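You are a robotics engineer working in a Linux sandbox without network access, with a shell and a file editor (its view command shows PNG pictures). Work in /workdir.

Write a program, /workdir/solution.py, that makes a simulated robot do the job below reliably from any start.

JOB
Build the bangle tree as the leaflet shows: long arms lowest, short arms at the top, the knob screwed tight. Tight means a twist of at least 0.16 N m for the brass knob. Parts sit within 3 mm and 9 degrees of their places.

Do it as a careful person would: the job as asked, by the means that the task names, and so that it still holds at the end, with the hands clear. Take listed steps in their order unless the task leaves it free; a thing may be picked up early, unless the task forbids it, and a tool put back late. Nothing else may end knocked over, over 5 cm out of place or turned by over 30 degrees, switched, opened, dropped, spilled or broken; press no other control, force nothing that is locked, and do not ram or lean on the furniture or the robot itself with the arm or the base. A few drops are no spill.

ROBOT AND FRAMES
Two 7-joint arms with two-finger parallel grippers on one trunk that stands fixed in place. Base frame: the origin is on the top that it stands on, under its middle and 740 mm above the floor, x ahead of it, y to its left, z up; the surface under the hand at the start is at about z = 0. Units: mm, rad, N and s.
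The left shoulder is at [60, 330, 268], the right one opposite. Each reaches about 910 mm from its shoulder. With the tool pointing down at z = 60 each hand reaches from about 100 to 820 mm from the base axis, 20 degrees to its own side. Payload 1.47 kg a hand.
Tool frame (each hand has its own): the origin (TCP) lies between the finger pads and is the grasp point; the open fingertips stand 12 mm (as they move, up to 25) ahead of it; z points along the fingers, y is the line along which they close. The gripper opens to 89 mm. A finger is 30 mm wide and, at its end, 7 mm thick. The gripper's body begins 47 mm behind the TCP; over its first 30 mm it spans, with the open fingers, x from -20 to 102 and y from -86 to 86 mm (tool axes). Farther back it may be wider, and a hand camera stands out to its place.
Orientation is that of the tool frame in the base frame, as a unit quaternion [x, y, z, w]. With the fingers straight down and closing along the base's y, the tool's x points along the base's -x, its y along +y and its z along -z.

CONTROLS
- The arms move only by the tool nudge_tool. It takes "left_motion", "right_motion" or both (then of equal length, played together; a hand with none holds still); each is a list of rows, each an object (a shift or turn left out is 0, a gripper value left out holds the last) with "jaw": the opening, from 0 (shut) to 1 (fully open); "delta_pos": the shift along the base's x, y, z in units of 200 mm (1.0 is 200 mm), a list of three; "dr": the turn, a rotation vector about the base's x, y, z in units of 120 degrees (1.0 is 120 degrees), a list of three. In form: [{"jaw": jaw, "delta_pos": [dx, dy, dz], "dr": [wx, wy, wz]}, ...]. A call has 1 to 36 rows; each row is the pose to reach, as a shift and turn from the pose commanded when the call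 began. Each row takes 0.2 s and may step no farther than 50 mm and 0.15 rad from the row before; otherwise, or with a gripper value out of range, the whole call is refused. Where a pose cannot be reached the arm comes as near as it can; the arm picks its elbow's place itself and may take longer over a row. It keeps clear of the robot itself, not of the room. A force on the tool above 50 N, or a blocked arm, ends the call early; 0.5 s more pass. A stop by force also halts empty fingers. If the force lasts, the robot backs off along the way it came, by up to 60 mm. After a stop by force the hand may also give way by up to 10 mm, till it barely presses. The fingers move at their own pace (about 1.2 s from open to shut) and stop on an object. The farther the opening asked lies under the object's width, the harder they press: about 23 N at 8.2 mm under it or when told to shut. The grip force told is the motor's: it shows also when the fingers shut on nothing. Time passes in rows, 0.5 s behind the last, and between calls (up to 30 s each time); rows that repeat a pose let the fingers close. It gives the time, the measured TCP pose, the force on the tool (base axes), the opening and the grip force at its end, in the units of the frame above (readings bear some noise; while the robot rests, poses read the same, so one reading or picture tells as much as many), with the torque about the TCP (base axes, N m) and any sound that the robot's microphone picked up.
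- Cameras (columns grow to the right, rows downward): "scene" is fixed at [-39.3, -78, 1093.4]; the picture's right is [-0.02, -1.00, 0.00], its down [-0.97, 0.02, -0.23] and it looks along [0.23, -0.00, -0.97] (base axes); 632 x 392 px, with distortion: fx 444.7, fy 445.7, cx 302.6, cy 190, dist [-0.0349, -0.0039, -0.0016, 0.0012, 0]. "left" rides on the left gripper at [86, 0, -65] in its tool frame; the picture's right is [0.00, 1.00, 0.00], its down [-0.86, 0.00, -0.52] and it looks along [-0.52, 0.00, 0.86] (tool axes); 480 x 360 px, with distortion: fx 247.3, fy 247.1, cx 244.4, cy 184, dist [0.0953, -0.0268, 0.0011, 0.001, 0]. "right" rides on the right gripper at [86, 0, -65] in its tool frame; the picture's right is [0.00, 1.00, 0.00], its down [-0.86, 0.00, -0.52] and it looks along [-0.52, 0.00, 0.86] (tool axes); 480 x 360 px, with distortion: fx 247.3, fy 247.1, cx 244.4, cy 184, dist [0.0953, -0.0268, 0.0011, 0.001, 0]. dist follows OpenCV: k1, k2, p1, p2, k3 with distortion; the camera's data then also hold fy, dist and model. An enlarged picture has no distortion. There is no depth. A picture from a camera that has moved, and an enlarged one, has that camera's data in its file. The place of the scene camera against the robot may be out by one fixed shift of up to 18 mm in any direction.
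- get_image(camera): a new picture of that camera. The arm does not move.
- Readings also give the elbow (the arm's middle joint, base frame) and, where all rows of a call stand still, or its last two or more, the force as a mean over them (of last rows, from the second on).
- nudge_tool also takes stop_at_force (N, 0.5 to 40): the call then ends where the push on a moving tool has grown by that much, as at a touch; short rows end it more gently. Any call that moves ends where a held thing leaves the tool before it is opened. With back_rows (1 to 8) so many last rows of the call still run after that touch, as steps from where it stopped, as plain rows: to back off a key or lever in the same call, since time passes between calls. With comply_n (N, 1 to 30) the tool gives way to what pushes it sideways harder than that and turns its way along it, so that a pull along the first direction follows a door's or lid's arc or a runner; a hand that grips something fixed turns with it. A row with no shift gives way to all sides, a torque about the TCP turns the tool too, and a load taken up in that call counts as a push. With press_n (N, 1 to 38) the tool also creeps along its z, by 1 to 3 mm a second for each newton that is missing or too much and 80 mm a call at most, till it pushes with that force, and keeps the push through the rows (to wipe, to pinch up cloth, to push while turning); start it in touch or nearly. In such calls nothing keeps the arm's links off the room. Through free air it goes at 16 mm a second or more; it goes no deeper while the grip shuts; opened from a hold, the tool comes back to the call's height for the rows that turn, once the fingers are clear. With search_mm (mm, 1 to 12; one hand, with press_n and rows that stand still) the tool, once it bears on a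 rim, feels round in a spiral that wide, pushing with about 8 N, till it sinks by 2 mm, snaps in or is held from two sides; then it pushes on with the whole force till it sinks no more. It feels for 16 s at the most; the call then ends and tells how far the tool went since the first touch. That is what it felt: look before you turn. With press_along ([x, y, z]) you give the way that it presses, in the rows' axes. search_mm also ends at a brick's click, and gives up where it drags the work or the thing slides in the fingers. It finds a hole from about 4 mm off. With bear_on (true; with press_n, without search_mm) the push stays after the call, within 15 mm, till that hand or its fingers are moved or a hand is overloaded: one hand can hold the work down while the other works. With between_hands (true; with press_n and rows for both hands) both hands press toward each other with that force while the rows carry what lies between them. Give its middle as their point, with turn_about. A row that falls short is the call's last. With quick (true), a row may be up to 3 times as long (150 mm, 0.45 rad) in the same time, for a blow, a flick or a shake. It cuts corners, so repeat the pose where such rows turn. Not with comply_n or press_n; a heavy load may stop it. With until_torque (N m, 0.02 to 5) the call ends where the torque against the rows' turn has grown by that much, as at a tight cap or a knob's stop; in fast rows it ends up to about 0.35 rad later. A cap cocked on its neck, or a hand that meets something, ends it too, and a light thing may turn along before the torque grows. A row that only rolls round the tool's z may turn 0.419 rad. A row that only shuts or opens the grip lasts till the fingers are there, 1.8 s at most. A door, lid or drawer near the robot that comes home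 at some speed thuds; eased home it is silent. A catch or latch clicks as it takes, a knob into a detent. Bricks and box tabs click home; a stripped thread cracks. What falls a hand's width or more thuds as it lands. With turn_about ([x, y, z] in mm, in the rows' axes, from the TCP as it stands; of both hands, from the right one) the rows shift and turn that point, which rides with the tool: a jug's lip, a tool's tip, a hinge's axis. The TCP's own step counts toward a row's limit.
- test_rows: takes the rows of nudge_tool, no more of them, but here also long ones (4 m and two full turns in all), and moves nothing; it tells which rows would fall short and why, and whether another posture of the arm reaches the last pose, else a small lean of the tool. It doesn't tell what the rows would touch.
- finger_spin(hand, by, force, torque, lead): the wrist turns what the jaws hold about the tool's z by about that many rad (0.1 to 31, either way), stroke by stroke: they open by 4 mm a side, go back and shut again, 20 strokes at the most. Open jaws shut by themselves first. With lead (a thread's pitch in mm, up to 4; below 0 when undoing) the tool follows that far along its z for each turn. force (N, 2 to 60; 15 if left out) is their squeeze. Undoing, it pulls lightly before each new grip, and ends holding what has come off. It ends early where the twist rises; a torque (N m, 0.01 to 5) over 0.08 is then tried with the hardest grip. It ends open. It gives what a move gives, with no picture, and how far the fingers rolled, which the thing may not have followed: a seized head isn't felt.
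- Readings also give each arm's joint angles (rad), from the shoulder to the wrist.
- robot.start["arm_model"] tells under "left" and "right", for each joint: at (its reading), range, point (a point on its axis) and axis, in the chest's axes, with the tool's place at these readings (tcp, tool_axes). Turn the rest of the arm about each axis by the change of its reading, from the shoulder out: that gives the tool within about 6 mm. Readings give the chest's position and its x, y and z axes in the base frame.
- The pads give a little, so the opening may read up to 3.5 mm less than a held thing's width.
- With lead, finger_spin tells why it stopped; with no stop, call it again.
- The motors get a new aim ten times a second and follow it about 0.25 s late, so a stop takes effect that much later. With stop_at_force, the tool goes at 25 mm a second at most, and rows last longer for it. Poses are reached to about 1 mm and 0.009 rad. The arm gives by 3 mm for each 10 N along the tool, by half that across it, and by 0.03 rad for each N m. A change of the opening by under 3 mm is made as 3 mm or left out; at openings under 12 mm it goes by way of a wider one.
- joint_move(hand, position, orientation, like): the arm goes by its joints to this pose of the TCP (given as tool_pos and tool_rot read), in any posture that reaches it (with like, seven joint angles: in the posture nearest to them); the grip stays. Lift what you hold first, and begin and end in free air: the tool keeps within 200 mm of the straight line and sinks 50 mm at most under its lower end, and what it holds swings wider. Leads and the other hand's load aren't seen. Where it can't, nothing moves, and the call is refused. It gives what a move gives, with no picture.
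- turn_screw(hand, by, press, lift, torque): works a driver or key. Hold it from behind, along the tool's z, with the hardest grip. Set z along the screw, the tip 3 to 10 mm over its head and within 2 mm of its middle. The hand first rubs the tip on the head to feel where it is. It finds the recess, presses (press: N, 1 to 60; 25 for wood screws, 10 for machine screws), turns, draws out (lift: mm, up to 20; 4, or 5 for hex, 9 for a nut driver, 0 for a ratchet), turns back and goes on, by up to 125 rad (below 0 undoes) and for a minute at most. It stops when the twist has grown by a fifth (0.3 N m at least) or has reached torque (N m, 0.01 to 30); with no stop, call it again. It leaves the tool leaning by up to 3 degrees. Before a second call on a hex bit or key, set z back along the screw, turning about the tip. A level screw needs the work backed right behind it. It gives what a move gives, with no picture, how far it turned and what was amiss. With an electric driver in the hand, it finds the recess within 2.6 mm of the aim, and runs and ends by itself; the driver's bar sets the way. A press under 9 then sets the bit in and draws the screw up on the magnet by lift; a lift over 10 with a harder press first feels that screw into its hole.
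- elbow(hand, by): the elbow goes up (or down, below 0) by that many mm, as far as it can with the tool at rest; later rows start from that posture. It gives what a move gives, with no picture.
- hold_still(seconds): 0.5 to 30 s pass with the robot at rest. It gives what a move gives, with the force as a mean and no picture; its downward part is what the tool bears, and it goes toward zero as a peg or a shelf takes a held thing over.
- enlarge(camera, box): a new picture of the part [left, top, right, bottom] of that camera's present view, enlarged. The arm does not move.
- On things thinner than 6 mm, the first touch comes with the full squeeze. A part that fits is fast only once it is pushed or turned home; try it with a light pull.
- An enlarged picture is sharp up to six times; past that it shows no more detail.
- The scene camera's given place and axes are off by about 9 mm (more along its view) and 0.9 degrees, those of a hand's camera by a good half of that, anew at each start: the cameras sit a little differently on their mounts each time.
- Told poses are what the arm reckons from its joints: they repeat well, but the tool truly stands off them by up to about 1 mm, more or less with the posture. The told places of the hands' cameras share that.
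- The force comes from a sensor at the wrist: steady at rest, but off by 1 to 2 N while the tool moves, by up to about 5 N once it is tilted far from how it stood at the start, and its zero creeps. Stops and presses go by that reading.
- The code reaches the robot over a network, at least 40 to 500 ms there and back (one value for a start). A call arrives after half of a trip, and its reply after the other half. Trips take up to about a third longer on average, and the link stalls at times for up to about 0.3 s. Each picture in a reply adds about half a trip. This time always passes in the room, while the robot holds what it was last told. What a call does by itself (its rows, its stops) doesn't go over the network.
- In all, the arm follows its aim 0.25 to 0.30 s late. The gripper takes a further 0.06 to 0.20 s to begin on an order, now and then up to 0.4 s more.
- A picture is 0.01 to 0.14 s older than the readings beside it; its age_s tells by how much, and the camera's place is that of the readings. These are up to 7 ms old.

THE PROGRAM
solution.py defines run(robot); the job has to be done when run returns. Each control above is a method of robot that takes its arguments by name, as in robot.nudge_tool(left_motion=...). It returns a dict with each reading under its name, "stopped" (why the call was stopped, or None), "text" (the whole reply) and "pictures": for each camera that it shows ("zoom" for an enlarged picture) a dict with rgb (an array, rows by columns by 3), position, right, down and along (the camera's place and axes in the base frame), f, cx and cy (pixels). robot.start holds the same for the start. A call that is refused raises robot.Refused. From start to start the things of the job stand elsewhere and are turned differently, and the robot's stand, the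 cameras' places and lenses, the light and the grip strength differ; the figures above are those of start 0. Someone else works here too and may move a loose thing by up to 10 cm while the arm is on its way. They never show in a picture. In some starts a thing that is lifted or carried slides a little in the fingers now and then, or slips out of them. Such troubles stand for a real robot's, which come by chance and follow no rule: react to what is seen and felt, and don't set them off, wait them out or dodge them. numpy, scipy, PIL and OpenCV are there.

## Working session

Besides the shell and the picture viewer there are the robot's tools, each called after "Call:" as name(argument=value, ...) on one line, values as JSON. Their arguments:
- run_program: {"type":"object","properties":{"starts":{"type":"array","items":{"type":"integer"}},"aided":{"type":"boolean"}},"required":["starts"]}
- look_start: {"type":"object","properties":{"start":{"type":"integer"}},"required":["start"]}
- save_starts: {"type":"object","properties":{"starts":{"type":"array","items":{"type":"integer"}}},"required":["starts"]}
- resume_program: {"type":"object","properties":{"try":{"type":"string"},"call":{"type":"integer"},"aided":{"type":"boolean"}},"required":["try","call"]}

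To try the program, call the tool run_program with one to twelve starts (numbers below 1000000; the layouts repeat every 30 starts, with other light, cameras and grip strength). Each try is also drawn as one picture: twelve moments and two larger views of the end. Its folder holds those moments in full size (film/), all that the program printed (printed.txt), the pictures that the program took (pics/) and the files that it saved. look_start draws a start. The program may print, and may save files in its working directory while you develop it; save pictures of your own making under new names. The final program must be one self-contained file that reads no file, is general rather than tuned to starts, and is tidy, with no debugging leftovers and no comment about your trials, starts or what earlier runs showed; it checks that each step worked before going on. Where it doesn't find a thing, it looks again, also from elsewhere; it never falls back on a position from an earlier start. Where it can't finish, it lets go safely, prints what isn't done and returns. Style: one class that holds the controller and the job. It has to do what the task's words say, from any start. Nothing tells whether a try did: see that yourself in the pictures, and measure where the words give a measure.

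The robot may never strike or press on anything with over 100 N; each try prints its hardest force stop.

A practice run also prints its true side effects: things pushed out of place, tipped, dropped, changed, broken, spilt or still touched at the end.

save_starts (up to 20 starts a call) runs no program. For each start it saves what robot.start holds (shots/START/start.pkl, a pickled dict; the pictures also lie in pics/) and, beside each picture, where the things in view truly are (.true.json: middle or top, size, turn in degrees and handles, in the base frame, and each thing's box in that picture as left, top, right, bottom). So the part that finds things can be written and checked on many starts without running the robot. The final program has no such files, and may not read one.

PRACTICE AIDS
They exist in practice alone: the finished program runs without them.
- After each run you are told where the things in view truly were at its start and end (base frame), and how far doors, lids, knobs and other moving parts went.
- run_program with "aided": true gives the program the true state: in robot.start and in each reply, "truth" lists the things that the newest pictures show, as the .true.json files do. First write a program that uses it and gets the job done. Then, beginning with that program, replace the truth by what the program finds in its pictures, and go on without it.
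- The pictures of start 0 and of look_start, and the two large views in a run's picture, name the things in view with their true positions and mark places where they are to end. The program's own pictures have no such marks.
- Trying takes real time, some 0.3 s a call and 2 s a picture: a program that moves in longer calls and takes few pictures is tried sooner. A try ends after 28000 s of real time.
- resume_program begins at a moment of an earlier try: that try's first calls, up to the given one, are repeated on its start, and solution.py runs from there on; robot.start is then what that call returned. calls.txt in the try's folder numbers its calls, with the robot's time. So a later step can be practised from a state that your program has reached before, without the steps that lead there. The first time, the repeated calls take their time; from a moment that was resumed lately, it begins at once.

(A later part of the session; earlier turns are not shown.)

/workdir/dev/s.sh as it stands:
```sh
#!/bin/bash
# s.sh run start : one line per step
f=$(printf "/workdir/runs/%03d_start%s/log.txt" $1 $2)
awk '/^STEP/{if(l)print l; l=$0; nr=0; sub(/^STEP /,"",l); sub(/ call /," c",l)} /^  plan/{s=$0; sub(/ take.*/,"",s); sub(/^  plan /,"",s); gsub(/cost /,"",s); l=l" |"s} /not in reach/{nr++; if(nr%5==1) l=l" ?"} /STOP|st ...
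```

Call:
run_program(starts=[10,17,20,21,22,23,24,25,26,27,28,9])

```text
start 10: the program ran to its end; ended at 1563 s after 1304 calls; force stops 0; side effects: none; picture: runs/031_start10/film.png
truly, at the start (base frame, mm): marble foot middle [330.0, -45.0, 98.0], turned -90.0 degrees; pin dish middle [414.0, -291.0, 20.0], turned 92.0 degrees; pale hub middle [236.0, -388.0, 11.0], turned -23.0 degrees; long arm middle [410.0, 87.0, 14.0], turned -139.0 degrees; long arm middle [357.0, 157.0, 14.0], turned 178.0 degrees; long arm middle [401.0, 208.0, 14.0], turned -2.0 degrees; long arm middle [398.0, 247.0, 14.0], turned 0.0 degrees; spool middle [181.0, -57.0, 16.0], turned -41.0 degrees; dark hub middle [477.0, -407.0, 11.0], turned 77.0 degrees; medium arm middle [510.0, 236.0, 14.0], turned 72.0 degrees; medium arm middle [430.0, 360.0, 14.0], turned 21.0 degrees; medium arm middle [137.0, 95.0, 14.0], turned 156.0 degrees; medium arm middle [297.0, 94.0, 14.0], turned 29.0 degrees; spool middle [211.0, -305.0, 16.0], turned -11.0 degrees; pale hub middle [170.0, -158.0, 11.0], turned 150.0 degrees; short arm middle [216.0, 180.0, 14.0], turned 23.0 degrees
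truly, at the end (base frame, mm): marble foot middle [361.0, -54.0, 98.0], turned -95.0 degrees; pin dish middle [360.0, -54.0, 36.0], turned 106.0 degrees; pale hub middle [361.0, -54.0, 67.0], turned 83.0 degrees; long arm middle [368.0, 9.0, 73.0], turned 83.0 degrees; long arm middle [424.0, -62.0, 73.0], turned -7.0 degrees; long arm middle [354.0, -117.0, 73.0], turned -97.0 degrees; long arm middle [298.0, -47.0, 73.0], turned 173.0 degrees; spool middle [361.0, -54.0, 148.0], turned -47.0 degrees; dark hub middle [362.0, -54.0, 121.0], turned 130.0 degrees; medium arm middle [396.0, -95.0, 127.0], turned -50.0 degrees; medium arm middle [320.0, -88.0, 127.0], turned -140.0 degrees; medium arm middle [327.0, -13.0, 127.0], turned 130.0 degrees; medium arm middle [403.0, -20.0, 127.0], turned 40.0 degrees; spool middle [361.0, -54.0, 94.0], turned -14.0 degrees; pale hub middle [361.0, -54.0, 175.0], turned 84.0 degrees; short arm middle [405.0, -59.0, 181.0], turned -6.0 degrees
Setback: the foot isn't where it was
Setback: the long arm has shifted in the fingers
Setback: the right hand didn't get there: stopped in row 8 (right hand): the held thing left the tool; the commanded pose is now the measured one
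The tree is built and its knob is tight.

start 17: the program ran to its end; ended at 1363 s after 1054 calls; force stops 0; side effects: none; picture: runs/031_start17/film.png
truly, at the start (base frame, mm): marble foot middle [308.0, -131.0, 98.0], turned 164.0 degrees; pin dish middle [436.0, -334.0, 20.0], turned 88.0 degrees; pale hub middle [217.0, -300.0, 11.0], turned 43.0 degrees; long arm middle [413.0, -6.0, 14.0], turned -7.0 degrees; long arm middle [235.0, 70.0, 14.0], turned -178.0 degrees; long arm middle [381.0, 92.0, 14.0], turned -21.0 degrees; long arm middle [462.0, 167.0, 14.0], turned 15.0 degrees; spool middle [317.0, -497.0, 16.0], turned -63.0 degrees; dark hub middle [167.0, -105.0, 11.0], turned -96.0 degrees; medium arm middle [292.0, 221.0, 14.0], turned 82.0 degrees; medium arm middle [392.0, 265.0, 14.0], turned 37.0 degrees; medium arm middle [268.0, 12.0, 14.0], turned 8.0 degrees; medium arm middle [102.0, 51.0, 14.0], turned -124.0 degrees; spool middle [211.0, -420.0, 16.0], turned -149.0 degrees; pale hub middle [317.0, -332.0, 11.0], turned 26.0 degrees; short arm middle [224.0, 103.0, 14.0], turned 0.0 degrees
truly, at the end (base frame, mm): marble foot middle [307.0, -131.0, 98.0], turned 163.0 degrees; pin dish middle [307.0, -132.0, 36.0], turned -115.0 degrees; pale hub middle [308.0, -131.0, 175.0], turned 73.0 degrees; long arm middle [368.0, -149.0, 73.0], turned -16.0 degrees; long arm middle [290.0, -192.0, 73.0], turned -106.0 degrees; long arm middle [325.0, -70.0, 73.0], turned 74.0 degrees; long arm middle [247.0, -113.0, 73.0], turned 164.0 degrees; spool middle [307.0, -131.0, 94.0], turned -70.0 degrees; dark hub middle [308.0, -131.0, 121.0], turned -60.0 degrees; medium arm middle [281.0, -84.0, 127.0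], turned 120.0 degrees; medium arm middle [334.0, -178.0, 127.0], turned -60.0 degrees; medium arm middle [354.0, -105.0, 127.0], turned 30.0 degrees; medium arm middle [261.0, -158.0, 127.0], turned -150.0 degrees; spool middle [307.0, -130.0, 148.0], turned -115.0 degrees; pale hub middle [308.0, -131.0, 67.0], turned 74.0 degrees; short arm middle [320.0, -89.0, 181.0], turned 73.0 degrees
The tree is built and its knob is tight.

start 20: the program ran to its end; ended at 2057 s after 1527 calls; force stops 0; side effects: none; picture: runs/031_start20/film.png
truly, at the start (base frame, mm): marble foot middle [278.0, -358.0, 98.0], turned -109.0 degrees; pin dish middle [423.0, -599.0, 20.0], turned 78.0 degrees; pale hub middle [310.0, -738.0, 11.0], turned -85.0 degrees; long arm middle [371.0, -223.0, 14.0], turned 1.0 degrees; long arm middle [428.0, -172.0, 14.0], turned 6.0 degrees; long arm middle [474.0, -99.0, 14.0], turned 4.0 degrees; long arm middle [342.0, -94.0, 14.0], turned 80.0 degrees; spool middle [269.0, -513.0, 16.0], turned 70.0 degrees; dark hub middle [172.0, -572.0, 11.0], turned -71.0 degrees; medium arm middle [383.0, -16.0, 14.0], turned -3.0 degrees; medium arm middle [348.0, 81.0, 14.0], turned 7.0 degrees; medium arm middle [230.0, -206.0, 14.0], turned 33.0 degrees; medium arm middle [191.0, -146.0, 14.0], turned -2.0 degrees; spool middle [456.0, -384.0, 16.0], turned 52.0 degrees; pale hub middle [65.0, -608.0, 11.0], turned -159.0 degrees; short arm middle [267.0, -66.0, 14.0], turned -41.0 degrees
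truly, at the end (base frame, mm): marble foot middle [353.0, -463.0, 98.0], turned -70.0 degrees; pin dish middle [352.0, -463.0, 36.0], turned 36.0 degrees; pale hub middle [353.0, -464.0, 67.0], turned -158.0 degrees; long arm middle [329.0, -405.0, 73.0], turned 112.0 degrees; long arm middle [294.0, -487.0, 73.0], turned -158.0 degrees; long arm middle [376.0, -522.0, 73.0], turned -68.0 degrees; long arm middle [411.0, -440.0, 73.0], turned 22.0 degrees; spool middle [353.0, -464.0, 148.0], turned 88.0 degrees; dark hub middle [353.0, -464.0, 121.0], turned 65.0 degrees; medium arm middle [401.0, -486.0, 127.0], turned -25.0 degrees; medium arm middle [304.0, -442.0, 127.0], turned 155.0 degrees; medium arm middle [331.0, -513.0, 127.0], turned -115.0 degrees; medium arm middle [375.0, -415.0, 127.0], turned 65.0 degrees; spool middle [353.0, -463.0, 94.0], turned 59.0 degrees; pale hub middle [118.0, -608.0, 11.0], turned -161.0 degrees; short arm middle [267.0, -66.0, 14.0], turned -41.0 degrees
Setback: the right hand didn't get there: stopped in row 6 (right hand): the held thing left the tool; the commanded pose is now the measured one
Setback: the dish isn't where it was
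Setback: the right hand didn't get there: stopped in row 9 (right hand): the held thing left the tool; the commanded pose is now the measured one
Setback: the dark hub isn't where it was
Setback: the dark hub isn't where it was
Setback: the dark hub isn't where it was
Setback: the fingers met something at the dark hub
Setback: the dark hub isn't where it was
Setback: the dark hub isn't where it was
Setback: no way was found to bring a pale hub to its place
Setback: no way was found to bring a pale hub to its place
Setback: no way was found to bring a pale hub to its place
Setback: no way was found to bring a pale hub to its place
Setback: no way was found to bring a pale hub to its place
Setback: no way was found to bring a pale hub to its place
Setback: no way was found to bring a pale hub to its place
Setback: no way was found to bring a pale hub to its place
Setback: no way was found to bring a pale hub to its place
Setback: no way was found to bring a pale hub to its place
Setback: no way was found to bring a pale hub to its place
Setback: no way was found to bring a pale hub to its place
Setback: no way was found to bring a pale hub to its place
Setback: no way was found to bring a pale hub to its place
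Setback: no way was found to bring a pale hub to its place
Setback: no way was found to bring a pale hub to its place
Setback: no way was found to bring a pale hub to its place
Setback: no way was found to bring a pale hub to its place
Setback: no way was found to bring a pale hub to its place
Setback: no way was found to bring a pale hub to its place
Not done; not on the tree: pale hub, short arm, short arm, short arm, short arm, knob

start 21: the program ran to its end; ended at 1590 s after 1074 calls; force stops 0; side effects: none; picture: runs/031_start21/film.png
truly, at the start (base frame, mm): marble foot middle [401.0, -71.0, 98.0], turned 92.0 degrees; pin dish middle [393.0, -238.0, 20.0], turned 177.0 degrees; long arm middle [293.0, 95.0, 14.0], turned -10.0 degrees; long arm middle [435.0, 85.0, 14.0], turned 5.0 degrees; long arm middle [414.0, 204.0, 14.0], turned 5.0 degrees; long arm middle [389.0, 151.0, 14.0], turned -19.0 degrees; spool middle [263.0, -213.0, 16.0], turned -75.0 degrees; dark hub middle [201.0, -95.0, 11.0], turned -148.0 degrees; medium arm middle [447.0, 287.0, 14.0], turned 1.0 degrees; medium arm middle [436.0, 341.0, 14.0], turned -12.0 degrees; medium arm middle [228.0, 7.0, 14.0], turned -151.0 degrees; spool middle [541.0, -331.0, 16.0], turned 112.0 degrees; pale hub middle [280.0, -384.0, 11.0], turned 111.0 degrees; short arm middle [284.0, 193.0, 14.0], turned 1.0 degrees; short arm middle [155.0, 220.0, 14.0], turned 142.0 degrees; short arm middle [238.0, 296.0, 14.0], turned -1.0 degrees
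truly, at the end (base frame, mm): marble foot middle [330.0, -95.0, 98.0], turned 88.0 degrees; pin dish middle [330.0, -95.0, 36.0], turned -159.0 degrees; pale hub middle [329.0, -95.0, 175.0], turned 178.0 degrees; long arm middle [393.0, -96.0, 73.0], turned -2.0 degrees; long arm middle [267.0, -93.0, 73.0], turned 178.0 degrees; long arm middle [328.0, -158.0, 73.0], turned -92.0 degrees; long arm middle [332.0, -32.0, 73.0], turned 89.0 degrees; spool middle [330.0, -94.0, 94.0], turned -78.0 degrees; dark hub middle [329.0, -95.0, 121.0], turned -137.0 degrees; medium arm middle [369.0, -58.0, 127.0], turned 43.0 degrees; medium arm middle [366.0, -134.0, 127.0], turned -47.0 degrees; medium arm middle [290.0, -131.0, 127.0], turned -137.0 degrees; medium arm middle [293.0, -55.0, 127.0], turned 133.0 degrees; spool middle [330.0, -94.0, 148.0], turned 111.0 degrees; pale hub middle [330.0, -95.0, 67.0], turned -92.0 degrees; short arm middle [373.0, -96.0, 181.0], turned -2.0 degrees
Setback: the foot isn't where it was
The tree is built and its knob is tight.

start 22: the program ran to its end; ended at 1495 s after 1087 calls; force stops 0; side effects: none; picture: runs/031_start22/film.png
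truly, at the start (base frame, mm): marble foot middle [404.0, -429.0, 98.0], turned -71.0 degrees; pin dish middle [426.0, -640.0, 20.0], turned -65.0 degrees; pale hub middle [132.0, -444.0, 11.0], turned -78.0 degrees; long arm middle [383.0, -298.0, 14.0], turned 174.0 degrees; long arm middle [443.0, -241.0, 14.0], turned 15.0 degrees; long arm middle [403.0, -197.0, 14.0], turned 0.0 degrees; long arm middle [461.0, -152.0, 14.0], turned 14.0 degrees; spool middle [262.0, -392.0, 16.0], turned -170.0 degrees; dark hub middle [101.0, -693.0, 11.0], turned -22.0 degrees; medium arm middle [444.0, -90.0, 14.0], turned 1.0 degrees; medium arm middle [345.0, -29.0, 14.0], turned -178.0 degrees; medium arm middle [206.0, -336.0, 14.0], turned 6.0 degrees; medium arm middle [302.0, -194.0, 14.0], turned 105.0 degrees; spool middle [503.0, -799.0, 16.0], turned -36.0 degrees; pale hub middle [256.0, -644.0, 11.0], turned 177.0 degrees; short arm middle [192.0, -248.0, 14.0], turned -27.0 degrees
truly, at the end (base frame, mm): marble foot middle [354.0, -489.0, 98.0], turned -77.0 degrees; pin dish middle [354.0, -489.0, 36.0], turned -22.0 degrees; pale hub middle [354.0, -489.0, 175.0], turned -78.0 degrees; long arm middle [293.0, -504.0, 73.0], turned -166.0 degrees; long arm middle [340.0, -428.0, 73.0], turned 104.0 degrees; long arm middle [416.0, -474.0, 73.0], turned 14.0 degrees; long arm middle [369.0, -550.0, 73.0], turned -76.0 degrees; spool middle [355.0, -489.0, 94.0], turned -158.0 degrees; dark hub middle [354.0, -489.0, 121.0], turned -30.0 degrees; medium arm middle [401.0, -516.0, 127.0], turned -31.0 degrees; medium arm middle [308.0, -462.0, 127.0], turned 150.0 degrees; medium arm middle [382.0, -443.0, 127.0], turned 59.0 degrees; medium arm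 middle [327.0, -536.0, 127.0], turned -120.0 degrees; spool middle [355.0, -488.0, 148.0], turned 22.0 degrees; pale hub middle [354.0, -489.0, 67.0], turned -166.0 degrees; short arm middle [311.0, -498.0, 181.0], turned -168.0 degrees
The tree is built and its knob is tight.

start 23: the program ran to its end; ended at 1846 s after 1297 calls; force stops 0; side effects: none; picture: runs/031_start23/film.png
truly, at the start (base frame, mm): marble foot middle [297.0, -131.0, 98.0], turned 48.0 degrees; pin dish middle [456.0, -441.0, 20.0], turned -92.0 degrees; pale hub middle [209.0, -298.0, 11.0], turned -76.0 degrees; long arm middle [459.0, 20.0, 14.0], turned -87.0 degrees; long arm middle [356.0, 46.0, 14.0], turned -1.0 degrees; long arm middle [363.0, 118.0, 14.0], turned 148.0 degrees; long arm middle [525.0, 137.0, 14.0], turned 80.0 degrees; spool middle [410.0, -310.0, 16.0], turned -164.0 degrees; dark hub middle [114.0, -205.0, 11.0], turned 166.0 degrees; medium arm middle [371.0, 217.0, 14.0], turned 15.0 degrees; medium arm middle [475.0, 236.0, 14.0], turned -174.0 degrees; medium arm middle [301.0, 8.0, 14.0], turned 6.0 degrees; medium arm middle [122.0, -8.0, 14.0], turned 13.0 degrees; spool middle [300.0, -440.0, 16.0], turned -78.0 degrees; pale hub middle [116.0, -443.0, 11.0], turned -81.0 degrees; short arm middle [127.0, 74.0, 14.0], turned 33.0 degrees
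truly, at the end (base frame, mm): marble foot middle [297.0, -131.0, 98.0], turned 48.0 degrees; pin dish middle [297.0, -131.0, 36.0], turned -44.0 degrees; pale hub middle [297.0, -131.0, 67.0], turned -45.0 degrees; long arm middle [342.0, -175.0, 73.0], turned -45.0 degrees; long arm middle [252.0, -86.0, 73.0], turned 135.0 degrees; long arm middle [341.0, -85.0, 73.0], turned 45.0 degrees; long arm middle [253.0, -176.0, 73.0], turned -135.0 degrees; spool middle [298.0, -131.0, 148.0], turned 168.0 degrees; dark hub middle [297.0, -131.0, 121.0], turned 92.0 degrees; medium arm middle [299.0, -184.0, 127.0], turned -88.0 degrees; medium arm middle [243.0, -133.0, 127.0], turned -178.0 degrees; medium arm middle [350.0, -129.0, 127.0], turned 3.0 degrees; medium arm middle [294.0, -77.0, 127.0], turned 92.0 degrees; spool middle [296.0, -131.0, 94.0], turned -90.0 degrees; pale hub middle [297.0, -131.0, 175.0], turned 48.0 degrees; short arm middle [329.0, -161.0, 181.0], turned -42.0 degrees
Setback: the medium arm has shifted in the fingers
Setback: the medium arm has shifted in the fingers
Setback: the medium arm has shifted in the fingers
Setback: the short arm has shifted in the fingers
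The tree is built and its knob is tight.

start 24: the program ran to its end; ended at 1413 s after 1094 calls; force stops 0; side effects: none; picture: runs/031_start24/film.png
truly, at the start (base frame, mm): marble foot middle [291.0, -510.0, 98.0], turned -178.0 degrees; pin dish middle [354.0, -761.0, 20.0], turned 90.0 degrees; pale hub middle [201.0, -695.0, 11.0], turned -97.0 degrees; long arm middle [399.0, -383.0, 14.0], turned -6.0 degrees; long arm middle [296.0, -239.0, 14.0], turned -6.0 degrees; long arm middle [431.0, -190.0, 14.0], turned 90.0 degrees; long arm middle [341.0, -197.0, 14.0], turned 7.0 degrees; spool middle [89.0, -686.0, 16.0], turned -66.0 degrees; dark hub middle [-5.0, -677.0, 11.0], turned -111.0 degrees; medium arm middle [344.0, -159.0, 14.0], turned 0.0 degrees; medium arm middle [291.0, -84.0, 14.0], turned 131.0 degrees; medium arm middle [247.0, -381.0, 14.0], turned -35.0 degrees; medium arm middle [304.0, -281.0, 14.0], turned 2.0 degrees; spool middle [280.0, -645.0, 16.0], turned -103.0 degrees; pale hub middle [62.0, -456.0, 11.0], turned 104.0 degrees; short arm middle [188.0, -294.0, 14.0], turned -19.0 degrees
truly, at the end (base frame, mm): marble foot middle [290.0, -570.0, 98.0], turned 174.0 degrees; pin dish middle [291.0, -570.0, 36.0], turned 106.0 degrees; pale hub middle [291.0, -571.0, 67.0], turned -6.0 degrees; long arm middle [297.0, -508.0, 73.0], turned 85.0 degrees; long arm middle [228.0, -565.0, 73.0], turned 174.0 degrees; long arm middle [353.0, -577.0, 73.0], turned -6.0 degrees; long arm middle [284.0, -634.0, 73.0], turned -96.0 degrees; spool middle [291.0, -570.0, 94.0], turned -71.0 degrees; dark hub middle [290.0, -570.0, 121.0], turned -141.0 degrees; medium arm middle [324.0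, -612.0, 127.0], turned -51.0 degrees; medium arm middle [257.0, -529.0, 127.0], turned 129.0 degrees; medium arm middle [249.0, -604.0, 127.0], turned -141.0 degrees; medium arm middle [332.0, -536.0, 127.0], turned 39.0 degrees; spool middle [291.0, -572.0, 148.0], turned -109.0 degrees; pale hub middle [291.0, -571.0, 175.0], turned 84.0 degrees; short arm middle [295.0, -527.0, 181.0], turned 84.0 degrees
Setback: the medium arm isn't where it was
The tree is built and its knob is tight.

start 25: the program ran to its end; ended at 2075 s after 1220 calls; force stops 0; side effects: none; picture: runs/031_start25/film.png
truly, at the start (base frame, mm): marble foot middle [346.0, -111.0, 98.0], turned -95.0 degrees; pin dish middle [435.0, -267.0, 20.0], turned 87.0 degrees; pale hub middle [195.0, -545.0, 11.0], turned 28.0 degrees; long arm middle [474.0, -52.0, 14.0], turned 112.0 degrees; long arm middle [382.0, 62.0, 14.0], turned 175.0 degrees; long arm middle [332.0, 14.0, 14.0], turned -7.0 degrees; long arm middle [517.0, 97.0, 14.0], turned 10.0 degrees; spool middle [173.0, -210.0, 16.0], turned 102.0 degrees; dark hub middle [260.0, -256.0, 11.0], turned -68.0 degrees; medium arm middle [351.0, 205.0, 14.0], turned 34.0 degrees; medium arm middle [403.0, 264.0, 14.0], turned 177.0 degrees; medium arm middle [204.0, -112.0, 14.0], turned 116.0 degrees; medium arm middle [202.0, 46.0, 14.0], turned 126.0 degrees; spool middle [277.0, -401.0, 16.0], turned -119.0 degrees; pale hub middle [185.0, -436.0, 11.0], turned 114.0 degrees; short arm middle [382.0, 124.0, 14.0], turned -123.0 degrees
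truly, at the end (base frame, mm): marble foot middle [346.0, -111.0, 98.0], turned -96.0 degrees; pin dish middle [345.0, -111.0, 36.0], turned 83.0 degrees; pale hub middle [346.0, -112.0, 175.0], turned -95.0 degrees; long arm middle [409.0, -118.0, 73.0], turned -6.0 degrees; long arm middle [352.0, -49.0, 73.0], turned 84.0 degrees; long arm middle [283.0, -105.0, 73.0], turned 175.0 degrees; long arm middle [340.0, -174.0, 73.0], turned -96.0 degrees; spool middle [346.0, -112.0, 148.0], turned 6.0 degrees; dark hub middle [346.0, -111.0, 121.0], turned 39.0 degrees; medium arm middle [380.0, -152.0, 127.0], turned -50.0 degrees; medium arm middle [304.0, -145.0, 127.0], turned -141.0 degrees; medium arm middle [388.0, -77.0, 127.0], turned 39.0 degrees; medium arm middle [312.0, -69.0, 127.0], turned 129.0 degrees; spool middle [346.0, -112.0, 94.0], turned -125.0 degrees; pale hub middle [346.0, -111.0, 67.0], turned 84.0 degrees; short arm middle [302.0, -107.0, 181.0], turned 175.0 degrees
Setback: the long arm has shifted in the fingers
Setback: the right hand didn't get there: stopped in row 8 (right hand): the held thing left the tool; the commanded pose is now the measured one
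The tree is built and its knob is tight.

start 26: the program ran to its end; ended at 1533 s after 1092 calls; force stops 0; side effects: none; picture: runs/031_start26/film.png
truly, at the start (base frame, mm): marble foot middle [363.0, -195.0, 98.0], turned -170.0 degrees; pin dish middle [434.0, -435.0, 20.0], turned 95.0 degrees; pale hub middle [314.0, -398.0, 11.0], turned -79.0 degrees; long arm middle [259.0, -76.0, 14.0], turned -3.0 degrees; long arm middle [419.0, -57.0, 14.0], turned 19.0 degrees; long arm middle [486.0, 20.0, 14.0], turned 20.0 degrees; long arm middle [336.0, 3.0, 14.0], turned -13.0 degrees; dark hub middle [168.0, -462.0, 11.0], turned 137.0 degrees; medium arm middle [379.0, 109.0, 14.0], turned -93.0 degrees; medium arm middle [200.0, 190.0, 14.0], turned 5.0 degrees; medium arm middle [192.0, -36.0, 14.0], turned 2.0 degrees; spool middle [536.0, -623.0, 16.0], turned 124.0 degrees; pale hub middle [198.0, -601.0, 11.0], turned -50.0 degrees; short arm middle [217.0, 4.0, 14.0], turned 2.0 degrees; short arm middle [303.0, 78.0, 14.0], turned -11.0 degrees; short arm middle [109.0, 44.0, 14.0], turned -72.0 degrees
truly, at the end (base frame, mm): marble foot middle [363.0, -195.0, 98.0], turned -170.0 degrees; pin dish middle [363.0, -195.0, 36.0], turned -164.0 degrees; pale hub middle [364.0, -195.0, 175.0], turned 10.0 degrees; long arm middle [425.0, -184.0, 73.0], turned 10.0 degrees; long arm middle [375.0, -257.0, 73.0], turned -80.0 degrees; long arm middle [301.0, -206.0, 73.0], turned -170.0 degrees; long arm middle [352.0, -133.0, 73.0], turned 100.0 degrees; spool middle [364.0, -195.0, 94.0], turned -118.0 degrees; dark hub middle [363.0, -195.0, 121.0], turned -124.0 degrees; medium arm middle [319.0, -165.0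, 127.0], turned 146.0 degrees; medium arm middle [333.0, -239.0, 127.0], turned -124.0 degrees; medium arm middle [393.0, -150.0, 127.0], turned 56.0 degrees; medium arm middle [407.0, -225.0, 127.0], turned -34.0 degrees; spool middle [364.0, -195.0, 148.0], turned -163.0 degrees; pale hub middle [363.0, -195.0, 67.0], turned 100.0 degrees; short arm middle [407.0, -188.0, 181.0], turned 10.0 degrees
The tree is built and its knob is tight.

start 27: the program ran to its end; ended at 1741 s after 1180 calls; force stops 0; side effects: none; picture: runs/031_start27/film.png
truly, at the start (base frame, mm): marble foot middle [361.0, -469.0, 98.0], turned -55.0 degrees; pin dish middle [440.0, -645.0, 20.0], turned 90.0 degrees; pale hub middle [288.0, -764.0, 11.0], turned 106.0 degrees; long arm middle [343.0, -308.0, 14.0], turned 39.0 degrees; long arm middle [440.0, -234.0, 14.0], turned -3.0 degrees; long arm middle [441.0, -191.0, 14.0], turned 1.0 degrees; long arm middle [425.0, -143.0, 14.0], turned 3.0 degrees; spool middle [166.0, -391.0, 16.0], turned -93.0 degrees; dark hub middle [161.0, -545.0, 11.0], turned 118.0 degrees; medium arm middle [402.0, -70.0, 14.0], turned 2.0 degrees; medium arm middle [319.0, -73.0, 14.0], turned -75.0 degrees; medium arm middle [214.0, -316.0, 14.0], turned -173.0 degrees; medium arm middle [326.0, -223.0, 14.0], turned -19.0 degrees; spool middle [16.0, -713.0, 16.0], turned 133.0 degrees; pale hub middle [575.0, -758.0, 11.0], turned 150.0 degrees; short arm middle [233.0, -194.0, 14.0], turned -17.0 degrees
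truly, at the end (base frame, mm): marble foot middle [361.0, -470.0, 98.0], turned -56.0 degrees; pin dish middle [360.0, -469.0, 36.0], turned 140.0 degrees; pale hub middle [361.0, -470.0, 67.0], turned 35.0 degrees; long arm middle [413.0, -434.0, 73.0], turned 35.0 degrees; long arm middle [324.0, -418.0, 73.0], turned 125.0 degrees; long arm middle [309.0, -506.0, 73.0], turned -145.0 degrees; long arm middle [398.0, -521.0, 73.0], turned -55.0 degrees; spool middle [360.0, -471.0, 148.0], turned -61.0 degrees; dark hub middle [361.0, -470.0, 121.0], turned 169.0 degrees; medium arm middle [414.0, -480.0, 127.0], turned -11.0 degrees; medium arm middle [351.0, -523.0, 127.0], turned -101.0 degrees; medium arm middle [308.0, -460.0, 127.0], turned 169.0 degrees; medium arm middle [371.0, -417.0, 127.0], turned 79.0 degrees; spool middle [361.0, -470.0, 94.0], turned 170.0 degrees; pale hub middle [361.0, -470.0, 175.0], turned 124.0 degrees; short arm middle [386.0, -506.0, 181.0], turned -56.0 degrees
Setback: the right hand didn't get there: stopped in row 7 (right hand): the held thing left the tool; the commanded pose is now the measured one
The tree is built and its knob is tight.

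start 28: the program ran to its end; ended at 1588 s after 1139 calls; force stops 0; side effects: none; picture: runs/031_start28/film.png
truly, at the start (base frame, mm): marble foot middle [276.0, -40.0, 98.0], turned -26.0 degrees; pin dish middle [330.0, -320.0, 20.0], turned 180.0 degrees; pale hub middle [91.0, -224.0, 11.0], turned -153.0 degrees; long arm middle [403.0, 115.0, 14.0], turned 0.0 degrees; long arm middle [371.0, 159.0, 14.0], turned -2.0 degrees; long arm middle [403.0, 206.0, 14.0], turned -1.0 degrees; long arm middle [433.0, 241.0, 14.0], turned -3.0 degrees; spool middle [449.0, 58.0, 16.0], turned 60.0 degrees; dark hub middle [434.0, -67.0, 11.0], turned -111.0 degrees; medium arm middle [320.0, 271.0, 14.0], turned 177.0 degrees; medium arm middle [547.0, 324.0, 14.0], turned 75.0 degrees; medium arm middle [284.0, 96.0, 14.0], turned 15.0 degrees; medium arm middle [178.0, 105.0, 14.0], turned 30.0 degrees; spool middle [544.0, -325.0, 16.0], turned 91.0 degrees; pale hub middle [297.0, -431.0, 11.0], turned 4.0 degrees; short arm middle [150.0, 170.0, 14.0], turned -9.0 degrees
truly, at the end (base frame, mm): marble foot middle [274.0, -40.0, 98.0], turned -26.0 degrees; pin dish middle [274.0, -41.0, 36.0], turned -138.0 degrees; pale hub middle [274.0, -40.0, 175.0], turned 154.0 degrees; long arm middle [300.0, 18.0, 73.0], turned 66.0 degrees; long arm middle [332.0, -65.0, 73.0], turned -24.0 degrees; long arm middle [217.0, -15.0, 73.0], turned 156.0 degrees; long arm middle [249.0, -98.0, 73.0], turned -114.0 degrees; spool middle [274.0, -40.0, 94.0], turned 131.0 degrees; dark hub middle [275.0, -40.0, 121.0], turned 109.0 degrees; medium arm middle [257.0, 11.0, 127.0], turned 109.0 degrees; medium arm middle [292.0,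 -91.0, 127.0], turned -71.0 degrees; medium arm middle [325.0, -23.0, 127.0], turned 19.0 degrees; medium arm middle [224.0, -58.0, 127.0], turned -161.0 degrees; spool middle [275.0, -40.0, 148.0], turned 172.0 degrees; pale hub middle [275.0, -40.0, 67.0], turned 66.0 degrees; short arm middle [235.0, -20.0, 181.0], turned 154.0 degrees
Setback: the left hand didn't get there: stopped in row 8 (left hand): the held thing left the tool; the commanded pose is now the measured one
The tree is built and its knob is tight.

start 9: the program ran to its end; ended at 1978 s after 2247 calls; force stops 0; side effects: none; picture: runs/031_start9/film.png
truly, at the start (base frame, mm): marble foot middle [217.0, -345.0, 98.0], turned 15.0 degrees; pin dish middle [383.0, -537.0, 20.0], turned -132.0 degrees; pale hub middle [428.0, -343.0, 11.0], turned 177.0 degrees; long arm middle [397.0, -163.0, 14.0], turned -23.0 degrees; long arm middle [343.0, -263.0, 14.0], turned -87.0 degrees; long arm middle [357.0, -94.0, 14.0], turned 4.0 degrees; long arm middle [430.0, -45.0, 14.0], turned -2.0 degrees; spool middle [233.0, -498.0, 16.0], turned -78.0 degrees; dark hub middle [154.0, -510.0, 11.0], turned 105.0 degrees; medium arm middle [453.0, 18.0, 14.0], turned 15.0 degrees; medium arm middle [377.0, 41.0, 14.0], turned 75.0 degrees; medium arm middle [61.0, -256.0, 14.0], turned -178.0 degrees; medium arm middle [99.0, -214.0, 14.0], turned 3.0 degrees; short arm middle [169.0, -127.0, 14.0], turned 35.0 degrees; short arm middle [146.0, -56.0, 14.0], turned -15.0 degrees; short arm middle [174.0, 5.0, 14.0], turned -172.0 degrees
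truly, at the end (base frame, mm): marble foot middle [346.0, -164.0, 98.0], turned -15.0 degrees; pin dish middle [345.0, -164.0, 36.0], turned -53.0 degrees; pale hub middle [428.0, -343.0, 11.0], turned 177.0 degrees; long arm middle [330.0, -225.0, 72.0], turned -104.0 degrees; long arm middle [285.0, -148.0, 73.0], turned 166.0 degrees; long arm middle [361.0, -103.0, 73.0], turned 76.0 degrees; long arm middle [407.0, -180.0, 73.0], turned -14.0 degrees; spool middle [346.0, -164.0, 94.0], turned -65.0 degrees; dark hub middle [346.0, -164.0, 121.0], turned -151.0 degrees; medium arm middle [393.0, -138.0, 127.0], turned 29.0 degrees; medium arm middle [320.0, -117.0, 127.0], turned 119.0 degrees; medium arm middle [372.0, -211.0, 127.0], turned -61.0 degrees; spool middle [429.0, -671.0, 16.0], turned 7.0 degrees; pale hub middle [346.0, -164.0, 67.0], turned 76.0 degrees; short arm middle [141.0, -119.0, 14.0], turned 79.0 degrees; short arm middle [146.0, -56.0, 14.0], turned -15.0 degrees
Setback: the foot isn't where it was
Setback: the right hand didn't get there: stopped in row 6 (right hand): the held thing left the tool; the commanded pose is now the measured one
Setback: the long arm has shifted in the fingers
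Setback: no way was found to bring a medium arm to its place
Setback: no way was found to bring a medium arm to its place
Setback: no way was found to bring a medium arm to its place
Setback: no way was found to bring a medium arm to its place
Setback: no way was found to bring a medium arm to its place
Setback: no way was found to bring a medium arm to its place
Setback: no way was found to bring a medium arm to its place
Setback: no way was found to bring a medium arm to its place
Setback: no way was found to bring a medium arm to its place
Setback: no way was found to bring a medium arm to its place
Setback: no way was found to bring a medium arm to its place
Setback: no way was found to bring a medium arm to its place
Setback: no way was found to bring a medium arm to its place
Setback: no way was found to bring a medium arm to its place
Setback: no way was found to bring a medium arm to its place
Setback: no way was found to bring a medium arm to its place
Setback: no way was found to bring a medium arm to its place
Setback: no way was found to bring a medium arm to its place
Setback: no way was found to bring a medium arm to its place
Setback: no way was found to bring a medium arm to its place
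Not done; not on the tree: medium arm, spool, pale hub, short arm, short arm, short arm, short arm, knob
```

```bash
cd /workdir; W=200 dev/s.sh 31 20 | head -32; W=200 dev/s.sh 31 9 | head -24
```

```text
0 - t 0.0 c0
0 - t 128.2 c71 |spool right move 2.4 s |spool right move 3.4 s |foot right move 0.7 s s s !!the right hand didn't get there: stopped in row 6 (right hand): the held thing left the tool; the commanded
0 - t 235.6 c147 |foot right move 1.1 s
0 dish t 272.4 c173 |dish right fit 2.2 !!the dish isn't where it was
0 - t 308.4 c205
0 dish t 308.4 c205 ? |dish right fit 3.2 s
1 pale hub t 370.5 c251 |pale hub right fit 1.6 s s !!the right hand didn't get there: stopped in row 9 (right hand): the held thing left the tool; the commanded pose is now the measured one
1 - t 489.9 c342
1 pale hub t 489.9 c342 |pale hub right fit 4.0 s
2 long arm t 552.0 c386 |long arm right fit 1.6
3 long arm t 602.9 c435 |long arm right fit 1.6
4 long arm t 650.8 c484 |long arm right fit 5.3 s
5 long arm t 701.9 c533 |long arm right fit 6.0 s
6 spool t 751.7 c582 |spool right fit 7.1 s
7 dark hub t 806.2 c623 |dark hub right fit 2.1 !!the dark hub isn't where it was
7 - t 842.6 c654
7 dark hub t 842.6 c654 |dark hub right fit 2.4 !!the dark hub isn't where it was
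7 - t 890.1 c690
7 dark hub t 890.1 c690 |dark hub right fit 2.6 !!the dark hub isn't where it was
7 - t 940.0 c726
7 dark hub t 940.0 c726 |dark hub right fit 3.1 s !!the fingers met something at the dark hub
7 dark hub t 975.8 c756 |dark hub right fit 3.6 !!the dark hub isn't where it was
7 - t 1016.5 c787
7 dark hub t 1016.5 c787 |dark hub right fit 3.4 !!the dark hub isn't where it was
7 - t 1062.5 c823
7 dark hub t 1062.5 c823 |dark hub right fit 4.2 s
8 medium arm t 1118.1 c864 |medium arm right fit 1.2
9 medium arm t 1169.1 c913 |medium arm right fit 2.3 s s
10 medium arm t 1222.4 c966 |medium arm right fit 2.2
11 medium arm t 1273.4 c1015 |medium arm right move 9.2
11 medium arm t 1310.6 c1033 |medium arm right fit 2.1 s
12 spool t 1362.3 c1082 |spool right fit 6.0 s
0 - t 0.0 c0 !!the foot isn't where it was
0 - t 142.7 c91 |long arm right move 2.8 s |long arm right move 3.4 s |long arm right move 2.8 s |long arm right move 4.2 s ? ? ? ? ? ? ? ? ? |short arm right move 3.8 s ? ? ? ? |foot right move 1.1 s
0 dish t 384.1 c279 |dish right fit 2.1 s s !!the right hand didn't get there: stopped in row 6 (right hand): the held thing left the tool; the commanded pose is now the measured one
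0 - t 427.9 c317 ? ?
0 dish t 440.3 c329 |dish right fit 2.1 s
1 pale hub t 490.8 c370 |pale hub right fit 1.3 s s
2 long arm t 551.0 c417 |long arm right fit 1.6 !!the long arm has shifted in the fingers s
2 long arm t 615.7 c478 |long arm right fit 1.6 s
3 long arm t 664.8 c527 |long arm right fit 2.2
4 long arm t 712.5 c576 |long arm right fit 4.6
5 long arm t 758.8 c625 |long arm right move 6.5 s
5 long arm t 785.8 c643 |long arm right fit 3.6 s
6 spool t 833.3 c692 |spool right fit 7.1 s
7 dark hub t 889.9 c733 |dark hub right fit 2.2 s
8 medium arm t 937.4 c774 |medium arm right fit 1.2
9 medium arm t 984.7 c823 |medium arm left fit 5.3
10 medium arm t 1043.9 c875 |medium arm right move 10.6 s
10 medium arm t 1088.9 c896 |medium arm right fit 1.4 s
11 medium arm t 1134.1 c945 ? ? ? ? ? !!no way was found to bring a medium arm to its place
11 medium arm t 1179.6 c990 ? ? ? ? ? ? ? ? ? ? !!no way was found to bring a medium arm to its place
11 medium arm t 1226.2 c1057 ? ? ? ? ? ? ? ? ? ? !!no way was found to bring a medium arm to its place
11 medium arm t 1270.8 c1124 ? ? ? ? ? ? ? ? ? ? !!no way was found to bring a medium arm to its place
11 medium arm t 1314.2 c1191 ? ? ? ? ? ? ? ? ? ? !!no way was found to bring a medium arm to its place
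11 medium arm t 1359.1 c1258 ? ? ? ? ? ? ? ? ? ? !!no way was found to bring a medium arm to its place
```

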